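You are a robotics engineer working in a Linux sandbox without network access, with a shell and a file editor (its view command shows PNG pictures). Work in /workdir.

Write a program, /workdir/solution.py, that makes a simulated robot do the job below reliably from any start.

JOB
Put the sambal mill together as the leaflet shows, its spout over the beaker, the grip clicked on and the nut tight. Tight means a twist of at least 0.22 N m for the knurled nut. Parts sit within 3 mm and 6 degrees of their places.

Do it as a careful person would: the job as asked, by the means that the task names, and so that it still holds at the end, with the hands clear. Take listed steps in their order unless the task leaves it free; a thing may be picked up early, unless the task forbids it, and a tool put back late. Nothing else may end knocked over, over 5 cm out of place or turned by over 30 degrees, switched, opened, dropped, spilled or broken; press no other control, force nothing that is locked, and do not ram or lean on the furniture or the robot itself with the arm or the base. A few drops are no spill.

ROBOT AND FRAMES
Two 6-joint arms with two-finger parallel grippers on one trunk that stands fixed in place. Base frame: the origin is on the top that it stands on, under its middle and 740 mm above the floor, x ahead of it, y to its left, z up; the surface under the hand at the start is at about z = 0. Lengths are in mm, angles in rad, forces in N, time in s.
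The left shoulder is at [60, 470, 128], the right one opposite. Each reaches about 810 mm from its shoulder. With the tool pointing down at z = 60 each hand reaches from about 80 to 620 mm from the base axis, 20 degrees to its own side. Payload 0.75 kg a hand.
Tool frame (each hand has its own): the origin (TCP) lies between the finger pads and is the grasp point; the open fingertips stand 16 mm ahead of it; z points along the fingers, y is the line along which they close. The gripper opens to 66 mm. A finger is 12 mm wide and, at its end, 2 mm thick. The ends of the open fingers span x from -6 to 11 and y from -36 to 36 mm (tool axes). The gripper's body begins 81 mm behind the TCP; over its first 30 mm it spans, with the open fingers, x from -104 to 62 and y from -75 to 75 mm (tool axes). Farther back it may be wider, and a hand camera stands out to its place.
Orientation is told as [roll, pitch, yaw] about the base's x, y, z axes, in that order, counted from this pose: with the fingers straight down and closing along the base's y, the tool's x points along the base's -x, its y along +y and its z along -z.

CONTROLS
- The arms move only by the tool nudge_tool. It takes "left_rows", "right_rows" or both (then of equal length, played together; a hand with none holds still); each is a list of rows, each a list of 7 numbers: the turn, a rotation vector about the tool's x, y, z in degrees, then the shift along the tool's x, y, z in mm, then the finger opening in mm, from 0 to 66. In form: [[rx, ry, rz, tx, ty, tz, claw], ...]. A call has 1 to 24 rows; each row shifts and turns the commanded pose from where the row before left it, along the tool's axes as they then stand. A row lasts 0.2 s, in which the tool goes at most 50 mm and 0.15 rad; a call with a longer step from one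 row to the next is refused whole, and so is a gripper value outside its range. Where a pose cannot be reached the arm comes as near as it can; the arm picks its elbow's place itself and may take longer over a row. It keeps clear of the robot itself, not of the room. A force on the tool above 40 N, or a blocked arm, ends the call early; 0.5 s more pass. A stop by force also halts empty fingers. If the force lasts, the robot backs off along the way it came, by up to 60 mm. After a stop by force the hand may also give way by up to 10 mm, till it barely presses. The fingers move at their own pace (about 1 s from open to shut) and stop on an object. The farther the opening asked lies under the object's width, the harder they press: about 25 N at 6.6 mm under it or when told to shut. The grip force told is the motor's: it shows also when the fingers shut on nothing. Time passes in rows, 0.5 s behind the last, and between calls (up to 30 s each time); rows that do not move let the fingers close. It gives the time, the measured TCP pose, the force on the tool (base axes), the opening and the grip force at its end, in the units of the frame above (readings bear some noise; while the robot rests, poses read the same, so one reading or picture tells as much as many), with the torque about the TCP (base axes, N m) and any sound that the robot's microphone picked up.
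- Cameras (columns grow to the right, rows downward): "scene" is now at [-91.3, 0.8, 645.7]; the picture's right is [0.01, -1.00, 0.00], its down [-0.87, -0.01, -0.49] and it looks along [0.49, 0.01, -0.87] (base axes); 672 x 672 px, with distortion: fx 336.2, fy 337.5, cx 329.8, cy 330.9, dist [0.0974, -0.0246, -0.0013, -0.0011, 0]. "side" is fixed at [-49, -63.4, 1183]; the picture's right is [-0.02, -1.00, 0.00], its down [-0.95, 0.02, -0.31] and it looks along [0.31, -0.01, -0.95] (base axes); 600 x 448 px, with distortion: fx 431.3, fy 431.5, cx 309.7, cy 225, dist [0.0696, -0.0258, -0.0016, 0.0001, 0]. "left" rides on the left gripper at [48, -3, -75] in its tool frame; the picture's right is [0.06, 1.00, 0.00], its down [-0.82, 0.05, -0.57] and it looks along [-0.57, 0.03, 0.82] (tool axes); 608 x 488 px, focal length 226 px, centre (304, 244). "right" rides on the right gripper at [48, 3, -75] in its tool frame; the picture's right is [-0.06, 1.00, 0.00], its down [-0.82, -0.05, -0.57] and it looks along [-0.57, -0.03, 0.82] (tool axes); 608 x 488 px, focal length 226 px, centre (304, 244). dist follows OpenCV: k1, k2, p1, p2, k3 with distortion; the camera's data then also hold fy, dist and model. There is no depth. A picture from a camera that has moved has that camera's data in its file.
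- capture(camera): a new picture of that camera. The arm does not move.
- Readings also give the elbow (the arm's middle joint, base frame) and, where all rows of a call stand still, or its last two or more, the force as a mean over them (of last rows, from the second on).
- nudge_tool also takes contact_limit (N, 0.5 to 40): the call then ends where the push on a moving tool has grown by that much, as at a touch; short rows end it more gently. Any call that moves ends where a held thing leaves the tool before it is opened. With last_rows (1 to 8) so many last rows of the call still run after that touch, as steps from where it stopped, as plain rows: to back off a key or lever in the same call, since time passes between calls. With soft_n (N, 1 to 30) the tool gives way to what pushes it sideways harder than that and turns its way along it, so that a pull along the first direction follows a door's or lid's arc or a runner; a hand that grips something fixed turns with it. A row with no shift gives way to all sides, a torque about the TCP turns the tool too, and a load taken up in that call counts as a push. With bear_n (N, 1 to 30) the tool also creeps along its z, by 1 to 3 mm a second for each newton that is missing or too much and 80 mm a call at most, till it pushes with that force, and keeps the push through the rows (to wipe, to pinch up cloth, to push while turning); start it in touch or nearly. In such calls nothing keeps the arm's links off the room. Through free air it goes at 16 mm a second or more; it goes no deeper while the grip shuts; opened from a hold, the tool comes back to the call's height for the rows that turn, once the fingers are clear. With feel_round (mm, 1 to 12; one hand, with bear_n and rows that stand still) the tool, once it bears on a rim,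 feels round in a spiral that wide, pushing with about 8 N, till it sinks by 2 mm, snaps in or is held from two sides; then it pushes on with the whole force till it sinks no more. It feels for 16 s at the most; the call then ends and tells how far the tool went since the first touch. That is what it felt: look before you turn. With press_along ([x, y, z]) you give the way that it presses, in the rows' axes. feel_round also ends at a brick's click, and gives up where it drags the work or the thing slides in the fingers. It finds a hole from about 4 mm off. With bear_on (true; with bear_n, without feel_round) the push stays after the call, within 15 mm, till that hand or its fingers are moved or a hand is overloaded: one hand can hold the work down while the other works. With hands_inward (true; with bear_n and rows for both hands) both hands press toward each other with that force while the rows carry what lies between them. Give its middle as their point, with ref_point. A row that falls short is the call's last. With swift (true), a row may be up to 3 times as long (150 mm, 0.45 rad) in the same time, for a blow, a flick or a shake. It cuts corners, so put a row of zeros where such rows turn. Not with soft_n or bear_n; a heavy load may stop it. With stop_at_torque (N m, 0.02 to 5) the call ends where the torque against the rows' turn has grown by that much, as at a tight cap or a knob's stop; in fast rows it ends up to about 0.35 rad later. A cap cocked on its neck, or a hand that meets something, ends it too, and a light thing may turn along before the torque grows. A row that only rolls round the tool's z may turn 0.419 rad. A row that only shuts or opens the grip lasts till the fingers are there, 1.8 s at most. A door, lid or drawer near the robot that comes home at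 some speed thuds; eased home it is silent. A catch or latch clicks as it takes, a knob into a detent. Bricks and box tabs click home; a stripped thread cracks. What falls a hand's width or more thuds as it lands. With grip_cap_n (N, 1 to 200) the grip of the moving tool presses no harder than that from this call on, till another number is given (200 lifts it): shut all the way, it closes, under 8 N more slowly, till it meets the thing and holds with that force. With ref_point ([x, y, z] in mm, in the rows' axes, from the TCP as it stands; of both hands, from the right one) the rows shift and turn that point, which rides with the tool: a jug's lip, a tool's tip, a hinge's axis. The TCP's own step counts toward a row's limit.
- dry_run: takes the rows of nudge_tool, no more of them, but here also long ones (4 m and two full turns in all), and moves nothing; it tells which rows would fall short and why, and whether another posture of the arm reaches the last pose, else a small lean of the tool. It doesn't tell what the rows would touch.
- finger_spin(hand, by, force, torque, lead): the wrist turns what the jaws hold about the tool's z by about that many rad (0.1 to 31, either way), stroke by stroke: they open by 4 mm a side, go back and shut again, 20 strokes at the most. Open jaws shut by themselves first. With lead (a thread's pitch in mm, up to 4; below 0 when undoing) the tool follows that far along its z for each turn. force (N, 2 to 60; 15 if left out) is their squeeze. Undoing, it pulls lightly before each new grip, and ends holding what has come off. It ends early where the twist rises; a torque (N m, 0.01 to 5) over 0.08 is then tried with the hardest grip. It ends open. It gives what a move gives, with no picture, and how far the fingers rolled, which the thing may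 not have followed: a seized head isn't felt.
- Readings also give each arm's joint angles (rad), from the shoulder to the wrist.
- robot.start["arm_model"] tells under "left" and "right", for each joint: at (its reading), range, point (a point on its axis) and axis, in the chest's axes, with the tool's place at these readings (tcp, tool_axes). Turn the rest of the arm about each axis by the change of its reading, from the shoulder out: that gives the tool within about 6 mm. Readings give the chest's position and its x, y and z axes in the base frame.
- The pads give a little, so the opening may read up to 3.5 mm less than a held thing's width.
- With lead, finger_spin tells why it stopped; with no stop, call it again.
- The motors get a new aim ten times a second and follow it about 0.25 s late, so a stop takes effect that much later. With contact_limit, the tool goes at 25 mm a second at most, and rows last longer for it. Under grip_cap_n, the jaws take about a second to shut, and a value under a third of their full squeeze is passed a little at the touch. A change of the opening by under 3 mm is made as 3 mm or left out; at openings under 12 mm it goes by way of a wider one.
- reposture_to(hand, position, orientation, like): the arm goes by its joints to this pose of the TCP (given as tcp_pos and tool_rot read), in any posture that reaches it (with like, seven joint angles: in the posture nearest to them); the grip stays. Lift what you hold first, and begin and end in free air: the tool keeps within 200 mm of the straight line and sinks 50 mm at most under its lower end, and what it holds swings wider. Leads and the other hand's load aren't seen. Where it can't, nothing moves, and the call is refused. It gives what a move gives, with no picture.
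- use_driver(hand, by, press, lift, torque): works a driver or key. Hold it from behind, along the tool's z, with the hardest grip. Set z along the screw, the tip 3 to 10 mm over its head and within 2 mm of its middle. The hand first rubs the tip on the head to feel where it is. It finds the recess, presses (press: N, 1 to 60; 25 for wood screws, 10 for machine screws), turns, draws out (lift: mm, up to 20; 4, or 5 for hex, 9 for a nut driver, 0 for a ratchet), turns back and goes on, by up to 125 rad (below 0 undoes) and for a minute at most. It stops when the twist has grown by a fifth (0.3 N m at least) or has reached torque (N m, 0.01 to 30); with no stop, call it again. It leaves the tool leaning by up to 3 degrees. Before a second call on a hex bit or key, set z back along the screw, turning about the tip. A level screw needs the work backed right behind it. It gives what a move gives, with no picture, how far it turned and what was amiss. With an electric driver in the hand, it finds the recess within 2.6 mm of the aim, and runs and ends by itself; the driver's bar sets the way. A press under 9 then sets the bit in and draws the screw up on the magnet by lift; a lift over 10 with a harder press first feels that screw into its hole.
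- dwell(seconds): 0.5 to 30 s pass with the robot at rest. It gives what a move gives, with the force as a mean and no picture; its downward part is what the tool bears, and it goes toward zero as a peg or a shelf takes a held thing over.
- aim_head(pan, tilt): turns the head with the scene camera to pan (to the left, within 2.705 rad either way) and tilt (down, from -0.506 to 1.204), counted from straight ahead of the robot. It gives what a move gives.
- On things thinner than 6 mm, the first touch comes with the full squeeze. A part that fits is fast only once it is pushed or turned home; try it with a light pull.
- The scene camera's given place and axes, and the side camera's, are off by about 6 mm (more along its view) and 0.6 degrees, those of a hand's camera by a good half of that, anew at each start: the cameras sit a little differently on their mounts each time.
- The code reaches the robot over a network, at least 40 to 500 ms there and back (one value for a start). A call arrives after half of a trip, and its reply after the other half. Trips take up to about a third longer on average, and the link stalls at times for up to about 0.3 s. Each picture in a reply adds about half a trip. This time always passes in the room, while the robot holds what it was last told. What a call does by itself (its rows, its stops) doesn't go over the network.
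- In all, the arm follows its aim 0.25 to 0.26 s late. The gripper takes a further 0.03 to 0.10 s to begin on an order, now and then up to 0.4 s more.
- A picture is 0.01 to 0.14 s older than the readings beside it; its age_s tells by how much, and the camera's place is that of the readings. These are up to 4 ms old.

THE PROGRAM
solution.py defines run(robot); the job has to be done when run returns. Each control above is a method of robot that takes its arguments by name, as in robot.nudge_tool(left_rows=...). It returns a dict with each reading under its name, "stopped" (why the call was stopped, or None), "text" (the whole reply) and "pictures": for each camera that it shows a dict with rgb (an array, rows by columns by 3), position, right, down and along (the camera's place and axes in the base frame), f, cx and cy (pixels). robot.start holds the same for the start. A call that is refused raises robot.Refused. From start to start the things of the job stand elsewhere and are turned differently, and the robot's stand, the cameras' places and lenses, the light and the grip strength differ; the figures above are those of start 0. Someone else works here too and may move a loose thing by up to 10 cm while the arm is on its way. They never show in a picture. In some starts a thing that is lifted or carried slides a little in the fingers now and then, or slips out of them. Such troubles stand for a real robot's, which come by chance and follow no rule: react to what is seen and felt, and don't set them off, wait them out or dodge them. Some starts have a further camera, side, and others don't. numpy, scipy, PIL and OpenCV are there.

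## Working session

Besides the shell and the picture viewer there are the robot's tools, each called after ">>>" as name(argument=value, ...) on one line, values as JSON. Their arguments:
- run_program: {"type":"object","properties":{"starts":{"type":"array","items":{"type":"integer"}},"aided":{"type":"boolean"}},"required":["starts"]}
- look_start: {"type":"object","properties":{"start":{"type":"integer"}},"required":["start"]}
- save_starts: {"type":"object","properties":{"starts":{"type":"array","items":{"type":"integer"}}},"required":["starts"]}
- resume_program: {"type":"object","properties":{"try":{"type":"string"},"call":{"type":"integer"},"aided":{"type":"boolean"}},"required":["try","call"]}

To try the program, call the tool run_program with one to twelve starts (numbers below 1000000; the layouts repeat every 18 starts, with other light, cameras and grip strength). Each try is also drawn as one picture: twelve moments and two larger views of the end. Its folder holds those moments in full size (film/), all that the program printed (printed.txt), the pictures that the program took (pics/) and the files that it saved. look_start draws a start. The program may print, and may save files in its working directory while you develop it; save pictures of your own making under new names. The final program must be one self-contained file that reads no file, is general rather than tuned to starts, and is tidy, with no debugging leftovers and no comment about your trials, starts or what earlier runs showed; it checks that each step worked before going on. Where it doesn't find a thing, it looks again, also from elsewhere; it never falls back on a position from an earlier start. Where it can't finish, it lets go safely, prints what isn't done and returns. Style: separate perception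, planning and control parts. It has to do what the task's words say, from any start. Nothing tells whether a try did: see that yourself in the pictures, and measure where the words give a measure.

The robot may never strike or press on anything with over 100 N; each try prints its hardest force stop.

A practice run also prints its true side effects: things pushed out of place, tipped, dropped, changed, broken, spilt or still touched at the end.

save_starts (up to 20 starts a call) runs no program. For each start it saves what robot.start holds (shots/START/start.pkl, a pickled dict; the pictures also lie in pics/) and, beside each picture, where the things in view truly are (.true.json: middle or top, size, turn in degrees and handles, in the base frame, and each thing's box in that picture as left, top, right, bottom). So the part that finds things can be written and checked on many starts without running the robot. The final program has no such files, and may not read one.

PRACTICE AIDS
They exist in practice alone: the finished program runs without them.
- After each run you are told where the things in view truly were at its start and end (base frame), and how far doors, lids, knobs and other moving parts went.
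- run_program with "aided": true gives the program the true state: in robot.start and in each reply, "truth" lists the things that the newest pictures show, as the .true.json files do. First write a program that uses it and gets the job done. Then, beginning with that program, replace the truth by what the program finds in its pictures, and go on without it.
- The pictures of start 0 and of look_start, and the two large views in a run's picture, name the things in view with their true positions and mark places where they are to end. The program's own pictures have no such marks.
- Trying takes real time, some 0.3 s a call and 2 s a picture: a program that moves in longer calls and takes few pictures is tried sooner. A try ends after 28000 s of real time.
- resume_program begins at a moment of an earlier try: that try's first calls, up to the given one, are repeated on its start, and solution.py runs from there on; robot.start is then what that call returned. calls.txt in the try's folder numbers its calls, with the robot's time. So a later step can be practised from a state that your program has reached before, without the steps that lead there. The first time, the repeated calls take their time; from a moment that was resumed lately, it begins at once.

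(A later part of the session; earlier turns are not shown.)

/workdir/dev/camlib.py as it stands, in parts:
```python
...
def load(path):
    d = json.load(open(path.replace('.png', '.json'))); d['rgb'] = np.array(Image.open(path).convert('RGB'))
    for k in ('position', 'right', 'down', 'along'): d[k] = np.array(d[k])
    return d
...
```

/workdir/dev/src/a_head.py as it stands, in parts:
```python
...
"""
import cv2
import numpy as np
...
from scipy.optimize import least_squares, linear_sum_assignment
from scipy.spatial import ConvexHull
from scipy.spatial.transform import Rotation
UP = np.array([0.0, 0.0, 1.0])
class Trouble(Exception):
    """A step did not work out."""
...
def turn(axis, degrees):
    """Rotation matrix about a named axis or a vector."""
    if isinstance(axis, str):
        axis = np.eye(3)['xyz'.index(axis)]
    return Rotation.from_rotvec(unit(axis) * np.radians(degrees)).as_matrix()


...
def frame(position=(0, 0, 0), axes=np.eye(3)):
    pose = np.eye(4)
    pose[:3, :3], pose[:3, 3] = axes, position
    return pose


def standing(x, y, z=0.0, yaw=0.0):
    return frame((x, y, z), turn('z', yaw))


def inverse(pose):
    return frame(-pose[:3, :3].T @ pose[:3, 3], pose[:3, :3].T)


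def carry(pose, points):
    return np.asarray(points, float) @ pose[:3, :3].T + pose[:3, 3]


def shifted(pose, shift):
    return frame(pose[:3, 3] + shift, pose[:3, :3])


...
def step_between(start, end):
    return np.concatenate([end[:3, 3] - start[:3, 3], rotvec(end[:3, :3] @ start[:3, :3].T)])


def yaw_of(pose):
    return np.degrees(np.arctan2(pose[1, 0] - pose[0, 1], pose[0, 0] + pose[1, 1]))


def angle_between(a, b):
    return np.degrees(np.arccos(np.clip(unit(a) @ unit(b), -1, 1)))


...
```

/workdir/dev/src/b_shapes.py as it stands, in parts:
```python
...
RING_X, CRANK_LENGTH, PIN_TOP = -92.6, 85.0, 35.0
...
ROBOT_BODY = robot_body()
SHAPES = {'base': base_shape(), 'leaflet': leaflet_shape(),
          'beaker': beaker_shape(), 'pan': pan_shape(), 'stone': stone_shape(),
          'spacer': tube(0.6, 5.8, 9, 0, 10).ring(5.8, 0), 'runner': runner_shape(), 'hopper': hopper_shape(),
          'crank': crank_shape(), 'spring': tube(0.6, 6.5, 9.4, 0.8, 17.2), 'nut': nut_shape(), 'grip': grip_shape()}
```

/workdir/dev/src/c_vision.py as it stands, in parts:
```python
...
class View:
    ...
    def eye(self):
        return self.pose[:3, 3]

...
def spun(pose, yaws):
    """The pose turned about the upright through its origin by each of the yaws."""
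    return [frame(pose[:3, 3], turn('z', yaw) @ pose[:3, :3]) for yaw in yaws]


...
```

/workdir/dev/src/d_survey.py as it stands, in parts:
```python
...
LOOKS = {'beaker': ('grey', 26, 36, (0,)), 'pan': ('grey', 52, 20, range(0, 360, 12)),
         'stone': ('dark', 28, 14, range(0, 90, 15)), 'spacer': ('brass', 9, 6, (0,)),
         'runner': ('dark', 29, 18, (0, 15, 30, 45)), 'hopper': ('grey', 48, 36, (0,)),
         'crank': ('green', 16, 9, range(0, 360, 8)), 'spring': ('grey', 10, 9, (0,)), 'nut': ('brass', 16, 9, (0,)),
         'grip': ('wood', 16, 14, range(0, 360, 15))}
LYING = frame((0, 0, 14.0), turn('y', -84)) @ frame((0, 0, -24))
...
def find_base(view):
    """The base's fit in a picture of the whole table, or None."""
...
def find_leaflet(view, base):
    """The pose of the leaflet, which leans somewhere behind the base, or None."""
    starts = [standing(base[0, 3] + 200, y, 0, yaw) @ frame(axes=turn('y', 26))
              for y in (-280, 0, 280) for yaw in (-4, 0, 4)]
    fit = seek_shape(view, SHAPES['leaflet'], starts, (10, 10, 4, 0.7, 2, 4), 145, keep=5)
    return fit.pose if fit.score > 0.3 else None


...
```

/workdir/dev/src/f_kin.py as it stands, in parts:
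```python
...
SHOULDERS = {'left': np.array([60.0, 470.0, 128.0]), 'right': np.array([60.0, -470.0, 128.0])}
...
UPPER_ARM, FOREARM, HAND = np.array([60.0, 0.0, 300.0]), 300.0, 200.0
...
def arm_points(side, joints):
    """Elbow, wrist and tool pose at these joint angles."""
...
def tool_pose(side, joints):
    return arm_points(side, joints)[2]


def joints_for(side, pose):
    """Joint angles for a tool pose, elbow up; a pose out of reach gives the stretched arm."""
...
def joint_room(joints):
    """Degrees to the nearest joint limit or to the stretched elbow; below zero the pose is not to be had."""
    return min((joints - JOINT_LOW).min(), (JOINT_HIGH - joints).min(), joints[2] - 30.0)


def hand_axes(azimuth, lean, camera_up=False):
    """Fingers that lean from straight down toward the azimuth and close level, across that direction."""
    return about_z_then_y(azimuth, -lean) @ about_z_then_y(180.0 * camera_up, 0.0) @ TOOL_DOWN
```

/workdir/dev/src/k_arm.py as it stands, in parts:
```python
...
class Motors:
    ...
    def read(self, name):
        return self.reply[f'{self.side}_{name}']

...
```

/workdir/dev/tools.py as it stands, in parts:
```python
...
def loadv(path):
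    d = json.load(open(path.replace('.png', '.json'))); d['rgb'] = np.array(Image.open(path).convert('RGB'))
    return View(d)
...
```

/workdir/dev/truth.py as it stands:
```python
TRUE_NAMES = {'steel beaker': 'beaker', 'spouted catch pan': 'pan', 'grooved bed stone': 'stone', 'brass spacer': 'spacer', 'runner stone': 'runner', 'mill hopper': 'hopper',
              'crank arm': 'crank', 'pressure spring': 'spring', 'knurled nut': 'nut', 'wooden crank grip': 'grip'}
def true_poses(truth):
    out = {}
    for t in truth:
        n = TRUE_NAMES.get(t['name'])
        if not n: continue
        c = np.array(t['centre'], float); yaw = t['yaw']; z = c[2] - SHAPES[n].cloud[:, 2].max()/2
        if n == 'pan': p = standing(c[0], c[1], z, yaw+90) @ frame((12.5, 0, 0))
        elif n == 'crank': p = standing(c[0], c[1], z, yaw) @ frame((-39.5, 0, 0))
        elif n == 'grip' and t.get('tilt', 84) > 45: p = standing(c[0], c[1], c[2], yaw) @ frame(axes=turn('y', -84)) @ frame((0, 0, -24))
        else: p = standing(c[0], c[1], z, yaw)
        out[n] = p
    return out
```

View /workdir/start0/pics/000_scene.png

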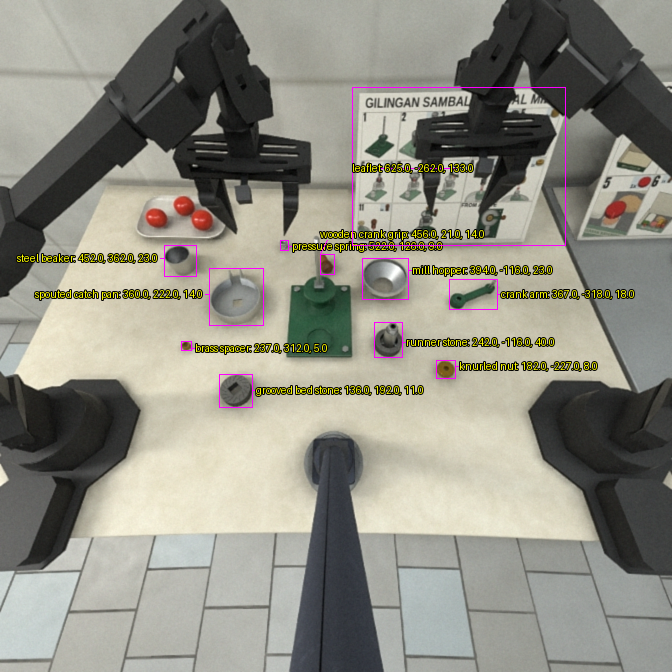

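```bash
cd /workdir/dev; cat > mklay.py <<'EOF'
from tools import *
for s in range(9,18):
    tr=[]
    for f in glob.glob(f'/workdir/shots/{s}/pics/*.true.json'):
        d=json.load(open(f)); tr+= d if isinstance(d,list) else d.get('things',[])
    T=true_poses(tr); v=loadv(f'/workdir/shots/{s}/pics/000_scene.png'); b=find_base(v); l=find_leaflet(v,b.pose)
    print(s,b.pose[:3,3].round(),round(yaw_of(b.pose)),'%.2f'%b.score,None if l is None else l[:2,3].round(),[n for n in LOOKS if n not in T],[ (t['centre']) for t in tr if t['name']=='leaflet'][:1])
    pickle.dump(dict(T,base=b.pose,leaflet=l),open(f'lay{s}.pkl','wb'))
EOF
python mklay.py
cat > src/g_clear.py <<'EOF'
# ======================================================================================================
# Planning: keeping clear of things
# ======================================================================================================

# Boxes (x0, x1, y0, y1, z0, z1) round the gripper's rail, motor, wrist and what is mounted on it.
HAND_BOXES = [(-20, 20, -75, 75, -98, -81), (-24, 24, -26, 26, -160, -98), (-25, 25, -35, 35, -222, -160),
              (-104, -58, -22, 22, -128, -106), (-60, -20, -22, 22, -135, -112), (44, 62, -10, 10, -94, -74),
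              (20, 50, -10, 10, -98, -84)]
FAR_ENOUGH, FOREARM_RADIUS = 40.0, 42.0


def box_corners(x0, x1, y0, y1, z0, z1):
    return np.array([(x, y, z) for x in (x0, x1) for y in (y0, y1) for z in (z0, z1)], float)


class Bulk:
    """The room that the hand takes up at an opening, with the corners of a load, as convex pieces."""

    def __init__(self, opening, load=None):
        wedge = np.vstack([box_corners(-2.5, 8, 0, 2, 17, 17), box_corners(-18, 16.4, 0, 22, -27, -27)])
        fingers = [(piece + (0, opening / 2, 0)) * (1, sign, 1)
                   for piece in (wedge, box_corners(-27, 20, 5, 42, -81, -25)) for sign in (-1, 1)]
        pieces = fingers + [box_corners(*box) for box in HAND_BOXES] + ([] if load is None else [load])
        self.corners, self.body = np.vstack(pieces), np.vstack(pieces[2:])
        self.low, self.high = self.corners.min(0) - FAR_ENOUGH, self.corners.max(0) + FAR_ENOUGH
        self.planes = np.concatenate([np.resize(np.unique(ConvexHull(piece).equations.round(4), axis=0), (6, 4))
                                      for piece in pieces]).astype(np.float32)

    def gap_to(self, points):
        """The least distance to points given in the hand's frame."""
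        points = points[((points > self.low) & (points < self.high)).all(1)].astype(np.float32)
        beyond = self.planes[:, :3] @ points.T + self.planes[:, 3:]
        return float(beyond.reshape(len(self.planes) // 6, 6, -1).max(1).min(initial=FAR_ENOUGH))


def load_corners(name, hold):
    """The corners, in the hand's frame, of a box round a part that is held so."""
    return carry(inverse(hold), box_corners(*np.c_[SHAPES[name].low, SHAPES[name].high].ravel()))


class Obstacles:
    """Points on everything that an arm must not touch."""

    def __init__(self, things, clutter=np.zeros((0, 3))):
        self.points = np.vstack([carry(pose, shape.cloud) for shape, pose in things] + [clutter])
        self.tree, self.tall = cKDTree(self.points), self.points[self.points[:, 2] > 100][::3]

    def gap(self, side, joints, bulk, tips_too=True):
        """The least distance of hand and forearm from the points and from the table."""
        elbow, wrist, pose = arm_points(side, joints)
        near = self.points[self.tree.query_ball_point(carry(pose, (-15, 0, -70)), 190.0, return_sorted=False)]
        along = np.clip((self.tall - elbow) @ (wrist - elbow) / FOREARM ** 2, 0, 1)
        forearm = np.linalg.norm(self.tall - elbow - along[:, None] * (wrist - elbow), axis=1).min(initial=200.0)
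        table = carry(pose, bulk.corners if tips_too else bulk.body)[:, 2].min()
        return min(bulk.gap_to(carry(inverse(pose), near)), forearm - FOREARM_RADIUS, table)


def joint_line(side, start, end, step, swing=7.5):
    """Joint angles from start (left out) to end, so close that the tool goes at most step mm and swing degrees."""
    poses = [tool_pose(side, start + share * (end - start)) for share in np.linspace(0, 1, 9)]
    moves = np.array([step_between(a, b) for a, b in zip(poses, poses[1:])])
    count = max(np.linalg.norm(moves[:, :3], axis=1).max() * 8 / step, np.abs(end - start).max() / 10,
                np.linalg.norm(moves[:, 3:], axis=1).max() * 8 / swing, 1)
    return list(np.linspace(start, end, int(np.ceil(count)) + 1)[1:])


def find_route(side, start, end, bulk, obstacles, margin=25.0):
    """Joint angles to pass on the way to end that keep the margin, save near the two ends."""
    ends = [(tool_pose(side, joints), obstacles.gap(side, joints, bulk) - 2) for joints in (start, end)]

    def free(a, b):
        for joints in joint_line(side, a, b, 15.0, 5.0):
            pose = tool_pose(side, joints)
            need = min(margin, *(gap + 0.15 * np.linalg.norm(pose[:3, 3] - at[:3, 3]) for at, gap in ends))
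            if obstacles.gap(side, joints, bulk) < need:
                return False
        return True

    def moved(pose, shift):
        return joints_for(side, shifted(pose, shift))

    chance = np.random.default_rng(0)
    if free(start, end):
        return [end]
    for count in range(160):
        spread = min(count * 3.0, 90.0)
        first, last = (moved(pose, chance.normal(0, spread, 3) * (1, 1, 0) + UP * chance.uniform(0, 330 - min(
            pose[2, 3], 270))) for pose, _ in ends)
        middle = moved(tool_pose(side, (start + end) / 2), chance.normal(0, spread, 3) + UP * chance.uniform(20, 160))
        for stops in ([middle], [first], [last], [first, last]):
            route = [start, *stops, end]
            if min(map(joint_room, stops)) > 0 and all(map(free, route, route[1:])):
                return route[1:]
    raise Trouble('there is no free way for the arm')
EOF
cat > src/h_grasps.py <<'EOF'
# ======================================================================================================
# Planning: how to hold and move each part
# ======================================================================================================

class Grasp(NamedTuple):
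    """Width between the pads, opening on the way, fingertip height on the part, the hand's leans (best first),
    the radius of the wall that is pinched (0: across the middle) and the bearings that the part allows."""
    width: float
    opening: float
    height: float
    leans: tuple
    wall: float = 0.0
    bearings: tuple = tuple(range(0, 360, 15))


GRASPS = {'beaker': Grasp(54, 66, 18, (28, 10, 45)),
          'pan': Grasp(3, 22, 9, (20, 30, 10, 40), 53.5, tuple(range(0, 360, 15))),
          'stone': Grasp(58, 66, 8, (45,)), 'spacer': Grasp(18, 36, 2.5, (45,)),
          'runner': Grasp(25, 46, 32, (28, 38)), 'hopper': Grasp(3, 20, 37, (20, 30, 40), 49.5),
          'crank': Grasp(34, 52, 3, (28, 38), 0, (-30, -15, 0, 15, 30, 150, 165, 180, 195, 210)),
          'spring': Grasp(19, 38, 4, (28, 38)), 'nut': Grasp(33.6, 52, 3, (28, 38)),
          'grip': Grasp(29, 48, 26, (45, 55, 65, 75, 85), 0, (180,))}
HOVER = 65.0
ROUND = ('beaker', 'spacer', 'hopper', 'spring', 'nut')


def hand_at(spot, bearing, lean, camera_up=True):
    """The hand's pose with the lowest corners of its fingertips on either side of the spot."""
    axes = hand_axes(bearing, lean, camera_up)
    corner = 2.75 + (-5.25 if camera_up else 5.25) * min(lean / 20, 1)
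    return frame(spot - axes @ (corner, 0, 17), axes)


def holds_for(name, rough=False):
    """(penalty, the hand's pose in the part's frame); rough holds only serve to move it on the table."""
    grasp = GRASPS[name]
    if name == 'grip' and rough:
        return [(0.0, inverse(LYING) @ hand_at((-4, 0, 4), bearing, lean, up))
                for bearing in (0, 180) for lean in (0, 25) for up in (False, True)]
    styles = [(lean, True) for lean in grasp.leans] + [(0, True), (25, False), (40, False)] * rough
    holds = []
    for rank, (lean, camera_up) in enumerate(styles):
        for bearing in grasp.bearings:
            for wall in {grasp.wall, -grasp.wall}:
                spot = turn('z', bearing) @ (0, wall, grasp.height)
                if name != 'pan' or spot[0] > -0.6 * grasp.wall:
                    holds.append((0.3 * rank * (not rough), hand_at(spot, bearing, lean, camera_up)))
    return holds


class Move(NamedTuple):
    """An arm takes a part with this hold and brings it to the goal pose."""
    cost: float
    side: str
    hold: np.ndarray
    goal: np.ndarray


class Access:
    """Rates how well an arm can go straight down to a hand pose from a given height above it."""

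    def __init__(self, obstacles, opening, rise, least_gap):
        self.obstacles, self.bulk, self.least_gap, self.known = obstacles, Bulk(opening), least_gap, {}
        self.lifts = np.linspace(0, rise, 2 + int(rise / 45))

    def rate(self, side, pose):
        """(cost, joint angles at the top), or None."""
        key = side, (pose[:3] * (20, 20, 20, 0.5)).round().astype(int).tobytes()
        if key not in self.known:
            self.known[key] = self._rate(side, pose)
        return self.known[key]

    def _rate(self, side, pose):
        way = [joints_for(side, shifted(pose, UP * lift)) for lift in self.lifts]
        room, gap = min(map(joint_room, way)), FAR_ENOUGH
        if room < 0 or np.abs(np.diff(way, axis=0)).max() > 30:
            return None
        for joints in way:
            gap = min(gap, self.obstacles.gap(side, joints, self.bulk, tips_too=False))
            if gap < self.least_gap:
                return None
        return 2 * np.exp(-room / 8) + 4 * np.exp(-(gap - self.least_gap) / 5), way[-1]


def best_move(start, goals, holds, taking, placing):
    """The cheapest move from the start pose to one of the (penalty, goal pose), or None."""
    moves = []
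    for side in SHOULDERS:
        for penalty, hold in holds:
            if joint_room(joints_for(side, start @ hold)) < 0:
                continue
            ends = [(extra, goal, placing.rate(side, goal @ hold)) for extra, goal in goals]
            ends = [end for end in ends if end[2]]
            begin = taking.rate(side, start @ hold) if ends else None
            moves += [Move(penalty + extra + begin[0] + cost + np.abs(joints - begin[1]).max() / 300, side, hold, goal)
                      for extra, goal, (cost, joints) in (ends if begin else ())]
    return min(moves, key=lambda move: move.cost, default=None)


def free_spots(obstacles, radius, near):
    """Places on the table with that much room round them, the nearest first."""
    low = cKDTree(obstacles.points[obstacles.points[:, 2] < 120, :2])
    spots = np.array([(x, y) for x in range(60, 481, 35) for y in range(-315, 316, 35)], float)
    spots = spots[low.query(spots)[0] > radius + 22]
    return spots[np.argsort(np.linalg.norm(spots - near, axis=1))]


def plan_move(name, start, goals, rise, obstacles):
    """The move that brings a part to its goal and True; or one to a handier place on the table and False."""
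    opening, holds = GRASPS[name].opening, holds_for(name)
    taking = Access(obstacles, opening, HOVER, 5.0)
    placing = Access(obstacles, min(opening, GRASPS[name].width + 8), rise, 1.0)
    direct = best_move(start, goals, holds, taking, placing)
    if direct and direct.cost < 8:
        return direct, True
    holds = [entry for entry in holds
             if any(placing.rate(side, goal @ entry[1]) for side in SHOULDERS for _, goal in goals)]
    rough, best, found = holds_for(name, rough=True), (direct.cost - 3 if direct else np.inf, direct, True), 0
    rest = LYING if name == 'grip' else np.eye(4)
    spots = free_spots(obstacles, np.abs(carry(rest, SHAPES[name].cloud)[:, :2]).max(),
                       (start[:2, 3] + goals[0][1][:2, 3]) / 2)
    for spot in spots[:60:2]:
        places = [standing(*spot, 0, yaw) @ rest for yaw in range(0, 360, 30 if len(goals) < 24 or name == 'grip' else 360)]
        onward = [(best_move(place, goals, holds, taking, placing), place) for place in places]
        onward = [(move.cost, place) for move, place in onward if move]
        if onward and name in ROUND + ('runner',):
            onward = [(onward[0][0], place) for place in spun(onward[0][1], range(0, 360, 30))]
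        relay = best_move(start, onward, rough, taking, taking) if onward else None
        if relay:
            best, found = min(best, (relay.cost, relay, False), key=lambda entry: entry[0]), found + 1
        if best[0] < 3 or found > 3:
            break
    if best[1] is None:
        raise Trouble(f'neither arm can get at the {name}')
    return best[1:]
EOF
sed -i 's/^from scipy.spatial import ConvexHull$/from scipy.spatial import ConvexHull, cKDTree/; s/^import cv2$/from typing import NamedTuple\n\nimport cv2/' src/a_head.py
cat > pl1.py <<'EOF'
from tools import *
from multiprocessing import Pool
SE={'beaker':(RING_X,8.8,15,40),'pan':(0,69,360,0),'stone':(0,73,90,0),'spacer':(0,93,15,0),'runner':(0,95.5,15,0),'hopper':(0,112,15,0),'crank':(0,163,60,0),'spring':(0,180,15,0),'nut':(0,214,15,0),'grip':(0,0,15,50)}
def one(s):
    L=pickle.load(open(f'/workdir/dev/lay{s}.pkl','rb')); B=standing(*L['base'][:2,3],0,yaw_of(L['base'])); L['base']=B; out=''; t0=time.time()
    L={k:v for k,v in L.items() if v is not None}
    for n,(x,z,per,rise) in SE.items():
        seat=B@frame((x,0,z)) if n!='grip' else L['crank']@frame((85,0,10.2))
        goals=[(0,g) for g in spun(seat,range(0,360,per))]
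        if n not in L: L[n]=seat; out+=f' {n[:3]}:?'; continue
        ob=Obstacles(ROBOT_BODY+[(SHAPES[k],p) for k,p in L.items() if k!=n])
        try:
            for k in range(2):
                m,final=plan_move(n,L[n],goals,rise or 230-z,ob); L[n]=m.goal
                out+=f' {n[:3]}:{m.side[0]}{m.cost:.1f}/{angle_between(m.hold[:3,2],-UP):.0f}'+('' if final else '>')
                if final: break
        except Trouble as e: out+=f' {n[:3]}:FAIL'; L[n]=seat
    print(s,'%.0fs'%(time.time()-t0),out,flush=True)
if __name__=='__main__': Pool(2).map(one,range(int(sys.argv[1]),int(sys.argv[2])),1)
EOF
OMP_NUM_THREADS=1 timeout 550 python pl1.py 0 18
```

```text
9 [181.  20.   1.] -1 0.69 [ 279. -312.] [] [[389.0, -306.0, 133.0]]
10 [394.  87.   3.] 0 0.66 None [] [[598.0, -226.0, 133.0]]
11 [393. -15.   5.] 0 0.75 [ 570. -272.] [] [[661.0, -281.0, 133.0]]
12 [234.  26.   1.] 0 0.76 [ 417. -219.] [] [[518.0, -216.0, 133.0]]
13 [340. -25.  -4.] 0 0.70 [ 528. -273.] [] [[625.0, -270.0, 133.0]]
14 [281.  81.  11.] 0 0.77 [446. -90.] [] []
15 [295.  82.  -3.] 0 0.80 [ 447. -184.] [] [[536.0, -195.0, 133.0]]
16 [234.  35. -11.] 0 0.77 [ 408. -189.] [] [[513.0, -188.0, 133.0]]
17 [391. -40.  -3.] 0 0.73 [ 520. -295.] [] [[616.0, -287.0, 133.0]]
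1 2s  bea:l0.4/28 pan:l3.6/40 sto:FAIL spa:l4.4/45 run:r0.8/28 hop:r2.3/40 cra:r1.2/28 spr:r3.1/28 nut:l1.2/38 gri:r2.1/85
2 2s  bea:l0.3/28 pan:l3.0/40 sto:FAIL spa:l4.4/45 run:r0.9/28 hop:r2.3/40 cra:r3.3/38 spr:l2.6/28 nut:r0.5/28 gri:r0.7/45
0 5s  bea:l0.2/28 pan:l3.3/40 sto:FAIL spa:l4.4/45 run:l0.9/28 hop:r2.3/40 cra:r1.3/28 spr:l2.6/28 nut:r0.7/28 gri:FAIL
4 2s  bea:FAIL pan:l2.8/40 sto:FAIL spa:l4.5/45 run:r1.8/28 hop:r2.2/40 cra:r2.2/28 spr:l2.4/28 nut:r0.8/28 gri:r0.7/45
5 2s  bea:l0.3/28 pan:l3.3/40 sto:FAIL spa:l4.4/45 run:r1.0/28 hop:r2.3/40 cra:r1.3/28 spr:l2.8/28 nut:r0.5/28 gri:r1.5/65
3 7s  bea:l0.2/28 pan:l5.2/20 sto:FAIL spa:l4.4/45 run:FAIL hop:r3.2/40 cra:r2.9/38 spr:l2.5/28 nut:l1.5/38 gri:r1.2/65
6 1s  bea:l0.2/28 pan:l3.7/40 sto:FAIL spa:l4.4/45 run:r1.2/38 hop:r2.3/40 cra:r1.3/28 spr:l2.5/28 nut:r0.7/28 gri:r1.3/65
8 5s  bea:l0.2/28 pan:l3.4/40 sto:FAIL spa:l4.5/45 run:r1.0/28 hop:r2.3/40 cra:r1.4/28 spr:l3.0/38 nut:r0.6/28 gri:FAIL
9 2s  bea:l1.1/10 pan:l2.9/40 sto:FAIL spa:l4.3/45 run:r0.9/28 hop:l2.2/40 cra:r1.3/28 spr:l2.4/28 nut:r0.6/28 gri:r3.2/85
10 1s  bea:l0.1/28 pan:l3.3/40 sto:FAIL spa:l4.4/45 run:r1.0/40> run:l0.9/38 hop:l2.3/40 cra:l1.2/28 spr:l2.8/28 nut:r1.9/38 gri:r1.5/84> gri:l1.1/45
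7 9s  bea:l0.4/28 pan:l3.8/40 sto:FAIL spa:l4.4/45 run:r0.8/28 hop:r2.3/40 cra:r2.2/28 spr:l2.6/28 nut:r0.5/28 gri:FAIL
11 1s  bea:l0.2/28 pan:l3.4/40 sto:FAIL spa:l4.4/45 run:r1.0/28 hop:l2.7/40 cra:r1.4/28 spr:l3.1/28 nut:r0.7/28 gri:r1.2/45
12 2s  bea:l0.6/10 pan:l3.2/40 sto:FAIL spa:l4.4/45 run:r0.9/28 hop:r2.4/40 cra:r1.9/28 spr:l2.6/28 nut:r0.5/28 gri:r0.9/84> gri:r0.6/45
13 1s  bea:l0.3/28 pan:l3.0/40 sto:FAIL spa:l4.4/45 run:r0.8/28 hop:r2.3/40 cra:r1.2/28 spr:r2.6/28 nut:r0.4/28 gri:r0.7/45
14 2s  bea:l0.4/28 pan:l3.1/40 sto:FAIL spa:l6.9/45 run:l0.8/28 hop:r2.4/40 cra:r1.7/28 spr:l2.5/28 nut:r0.9/28 gri:r3.3/55
15 2s  bea:l0.3/28 pan:l3.2/40 sto:FAIL spa:l4.4/45 run:l0.7/28 hop:l2.2/40 cra:l1.3/28 spr:l3.3/28 nut:l0.8/28 gri:r3.3/85
17 1s  bea:l0.2/28 pan:l4.1/40 sto:FAIL spa:l4.6/45 run:r0.9/28 hop:l2.4/40 cra:r3.6/38 spr:r2.9/28 nut:r0.5/28 gri:r0.8/45
16 1s  bea:l0.6/10 pan:l3.3/40 sto:FAIL spa:l4.5/45 run:r1.7/28 hop:r2.4/40 cra:r1.5/28 spr:l2.4/28 nut:r0.6/28 gri:r0.7/45
```

```bash
cd /workdir/dev; cat > pl2.py <<'EOF'
from tools import *
B=standing(300,0); ob=Obstacles([(SHAPES['base'],B),(SHAPES['pan'],B@frame((0,0,69)))])
for lean in (45,42,39):
  for h in (8,10,12,14):
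    print(lean,h,[round(ob.gap('left',joints_for('left',hand_at(np.array([300,0,73+h]),-40,lean)),Bulk(o),False),1) for o in (58,62,66)],end=' | ')
  print()
for s in (0,7,8,3):
    L=pickle.load(open(f'lay{s}.pkl','rb')); n='grip' if s!=3 else 'runner'; print(s,L[n][:3,3].round(),L[n][:3,2].round(2),L['base'][:2,3].round(),L['leaflet'][:2,3].round())
    ob=Obstacles(ROBOT_BODY+[(SHAPES[k],p) for k,p in L.items() if k!=n and k in('base','leaflet')]+([(SHAPES['hopper'],L['hopper']),(SHAPES['crank'],L['crank'])] if s==3 else []))
    for side in SHOULDERS:
        print(side,[(round(joint_room(joints_for(side,L[n]@h))),round(ob.gap(side,joints_for(side,L[n]@h),Bulk(48),False))) for _,h in holds_for(n,True)[::1 if s!=3 else 7]])
EOF
python pl2.py
```

```text
45 8 [-2.0, -2.0, -2.2] | 45 10 [-0.6, -0.6, -1.6] | 45 12 [0.8, 0.8, -0.2] | 45 14 [2.2, 1.7, 1.2] | 
42 8 [-0.3, -0.3, -2.1] | 42 10 [1.5, 0.4, -0.6] | 42 12 [2.8, 1.4, 0.8] | 42 14 [3.4, 2.6, 2.6] | 
39 8 [1.5, -0.1, -1.0] | 39 10 [2.4, 1.1, 0.5] | 39 12 [3.0, 2.2, 2.2] | 39 14 [2.1, 2.1, 2.1] | 
0 [478.  30.  11.] [-0.92 -0.39  0.1 ] [339.  28.] [ 523. -264.]
left [(-14, 26), (-9, 25), (11, -34), (11, -39), (-9, 25), (-14, 26), (-19, 16), (-19, 14)]
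right [(-19, 17), (-19, 15), (17, 8), (18, 7), (-19, 15), (-19, 17), (-19, -4), (-19, -1)]
7 [ 243. -138.   11.] [0.1  0.99 0.1 ] [292. -24.] [ 463. -296.]
left [(-19, -2), (-19, 0), (23, -7), (23, -8), (-19, 0), (-19, -2), (-19, -18), (-19, -12)]
right [(12, 7), (46, 6), (7, -7), (31, -8), (46, 6), (12, 7), (16, 5), (15, 4)]
8 [521. -81.  11.] [-0.97  0.21  0.1 ] [384. -16.] [ 567. -251.]
left [(-19, -5), (-19, -12), (-19, -41), (-19, -39), (-19, -12), (-19, -5), (-19, -17), (-19, -16)]
right [(2, 17), (5, 11), (20, 1), (21, -2), (5, 11), (2, 17), (-19, 17), (-19, -4)]
3 [479.  80.   1.] [0. 0. 1.] [402.  83.] [ 589. -167.]
left [(32, -19), (-19, -41), (-19, 20), (9, -10), (-8, -16), (-19, -16), (28, 2), (13, -9), (9, 1), (11, 10), (-4, 10), (-19, -26), (-19, -2), (29, 0), (23, -8), (-19, -18), (11, 16), (16, -7)]
right [(-19, -10), (-19, 0), (-19, -7), (-19, 9), (-8, -16), (-19, 3), (-19, -11), (-19, -6), (-19, 12), (-19, -7), (-19, 1), (-19, -10), (-19, 4), (-19, 4), (9, -8), (-19, 17), (-19, -6), (-19, -11)]
```

```bash
cd /workdir/dev; python - <<'EOF'
import re
p='src/h_grasps.py'; s=open(p).read()
s=s.replace("""'stone': Grasp(58, 66, 8, (45,)), 'spacer': Grasp(18, 36, 2.5, (45,)),
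          'runner': Grasp(25, 46, 32, (28, 38)),""","""'stone': Grasp(58, 66, 13, (41,)), 'spacer': Grasp(18, 36, 2.5, (43,)),
          'runner': Grasp(25, 46, 36, (28, 38)),""")
s=s.replace("""        return [(0.0, inverse(LYING) @ hand_at((-4, 0, 4), bearing, lean, up))
                for bearing in (0, 180) for lean in (0, 25) for up in (False, True)]
    styles = [(lean, True) for lean in grasp.leans] + [(0, True), (25, False), (40, False)] * rough
""","""        return [(abs(np.sin(np.radians(bearing))), inverse(LYING) @ hand_at((0, 0, 4), bearing, lean, camera_up))
                for bearing in range(0, 360, 90) for lean, camera_up in ROUGH_STYLES]
    styles = ROUGH_STYLES if rough else [(lean, True) for lean in grasp.leans]
""")
s=s.replace("HOVER = 65.0\n","ROUGH_STYLES = [(0, False), (20, False), (35, False), (50, False), (20, True), (35, True), (45, True)]\nHOVER = 65.0\n")
s=s.replace("4 * np.exp(-(gap - self.least_gap) / 5)","0.7 * max(self.least_gap, 2) * np.exp(-(gap - self.least_gap) / 5)")
s=s.replace("direct.cost < 8","direct.cost < 6").replace("direct.cost - 3 if","direct.cost - 2 if")
s=s.replace("min(opening, GRASPS[name].width + 8), rise, 1.0)","min(opening, GRASPS[name].width + 6), rise, 1.0)")
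s=s.replace("    taking = Access(obstacles, opening, HOVER, 5.0)","    taking = Access(obstacles, 66.0 if name == 'grip' else opening, HOVER, 5.0)")
open(p,'w').write(s)
EOF
OMP_NUM_THREADS=1 timeout 550 python pl1.py 0 18
```

```text
1 2s  bea:l0.3/28 pan:l1.8/20 sto:l1.4/41 spa:l1.9/43 run:r0.5/28 hop:r1.3/40 cra:r0.8/28 spr:r1.6/28 nut:l1.0/38 gri:r1.9/85
0 5s  bea:l0.2/28 pan:l1.6/20 sto:l1.3/41 spa:l2.0/43 run:l0.5/28 hop:r1.3/40 cra:r0.8/28 spr:l1.0/28 nut:r0.5/28 gri:r4.4/86> gri:r0.7/45
2 4s  bea:l0.2/28 pan:l1.4/20 sto:r3.1/0> sto:r1.6/41 spa:l2.5/43 run:r0.5/28 hop:r1.3/40 cra:r2.6/38 spr:l1.2/28 nut:r0.4/28 gri:r0.5/45
4 2s  bea:FAIL pan:l1.2/20 sto:l1.4/41 spa:l2.1/43 run:r1.2/28 hop:r1.3/40 cra:r1.6/28 spr:l1.0/28 nut:r0.6/28 gri:r0.5/45
5 2s  bea:l0.2/28 pan:l1.5/20 sto:l1.6/41 spa:l2.1/43 run:l0.6/28 hop:r1.4/40 cra:r0.9/28 spr:l1.3/28 nut:r0.4/28 gri:r1.3/65
6 1s  bea:l0.2/28 pan:l2.2/30 sto:l1.4/41 spa:l1.9/43 run:r0.9/38 hop:r1.4/40 cra:r0.8/28 spr:l1.0/28 nut:r0.6/28 gri:r1.2/65
7 2s  bea:l0.3/28 pan:l2.4/30 sto:l1.6/41 spa:l1.9/43 run:r0.4/28 hop:r1.3/40 cra:r1.6/28 spr:l1.1/28 nut:r0.4/28 gri:r2.7/134> gri:r0.7/45
3 10s  bea:l0.2/28 pan:l2.8/20 sto:l1.3/41 spa:l1.9/43 run:FAIL hop:r2.3/40 cra:r2.4/38 spr:l1.1/28 nut:l1.4/38 gri:r1.1/65
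8 2s  bea:l0.2/28 pan:l2.2/30 sto:r1.8/41 spa:l2.1/43 run:r0.6/28 hop:r1.3/40 cra:r0.9/28 spr:l1.6/38 nut:r0.5/28 gri:r4.7/86> gri:r1.2/55
10 2s  bea:l0.1/28 pan:l1.8/20 sto:l1.3/41 spa:l2.3/43 run:r0.7/35> run:l0.6/28 hop:l1.3/40 cra:l0.8/28 spr:l1.3/28 nut:r1.8/38 gri:r1.4/84> gri:l1.0/45
9 2s  bea:l0.8/10 pan:l1.2/20 sto:r2.1/41 spa:l1.8/43 run:r0.4/28 hop:l1.3/40 cra:r0.8/28 spr:l1.0/28 nut:r0.5/28 gri:r4.2/85
11 1s  bea:l0.2/28 pan:l2.1/30 sto:l1.5/41 spa:l2.1/43 run:r0.7/28 hop:l1.6/40 cra:r1.0/28 spr:l1.5/38 nut:r0.6/28 gri:r1.5/45
12 3s  bea:l0.4/28 pan:l1.5/20 sto:l1.5/41 spa:l2.0/43 run:r0.5/28 hop:r1.4/40 cra:r1.3/28 spr:l1.1/28 nut:r0.4/28 gri:r0.7/84> gri:r0.4/45
13 2s  bea:l0.2/28 pan:l1.5/20 sto:l1.5/41 spa:l1.9/43 run:r0.5/28 hop:r1.3/40 cra:r0.7/28 spr:l1.2/28 nut:r0.3/28 gri:r0.5/45
15 2s  bea:l0.2/28 pan:l1.5/20 sto:l1.4/41 spa:l1.9/43 run:l0.4/28 hop:l1.3/40 cra:l0.8/28 spr:l1.8/28 nut:l0.6/28 gri:r3.2/85
14 2s  bea:l0.3/28 pan:l1.4/20 sto:l1.3/41 spa:l4.2/43 run:l0.4/28 hop:r1.4/40 cra:r1.2/28 spr:l1.1/28 nut:r0.8/28 gri:r2.1/65
17 1s  bea:l0.2/28 pan:l2.6/30 sto:l1.5/41 spa:l2.2/43 run:r0.6/28 hop:l1.5/40 cra:r2.8/38 spr:r1.4/28 nut:r0.4/28 gri:r0.7/45
16 2s  bea:l0.3/28 pan:l1.4/20 sto:l1.3/41 spa:l2.0/43 run:r1.2/38 hop:r1.4/40 cra:r1.0/28 spr:l1.0/28 nut:r0.5/28 gri:r0.6/45
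```

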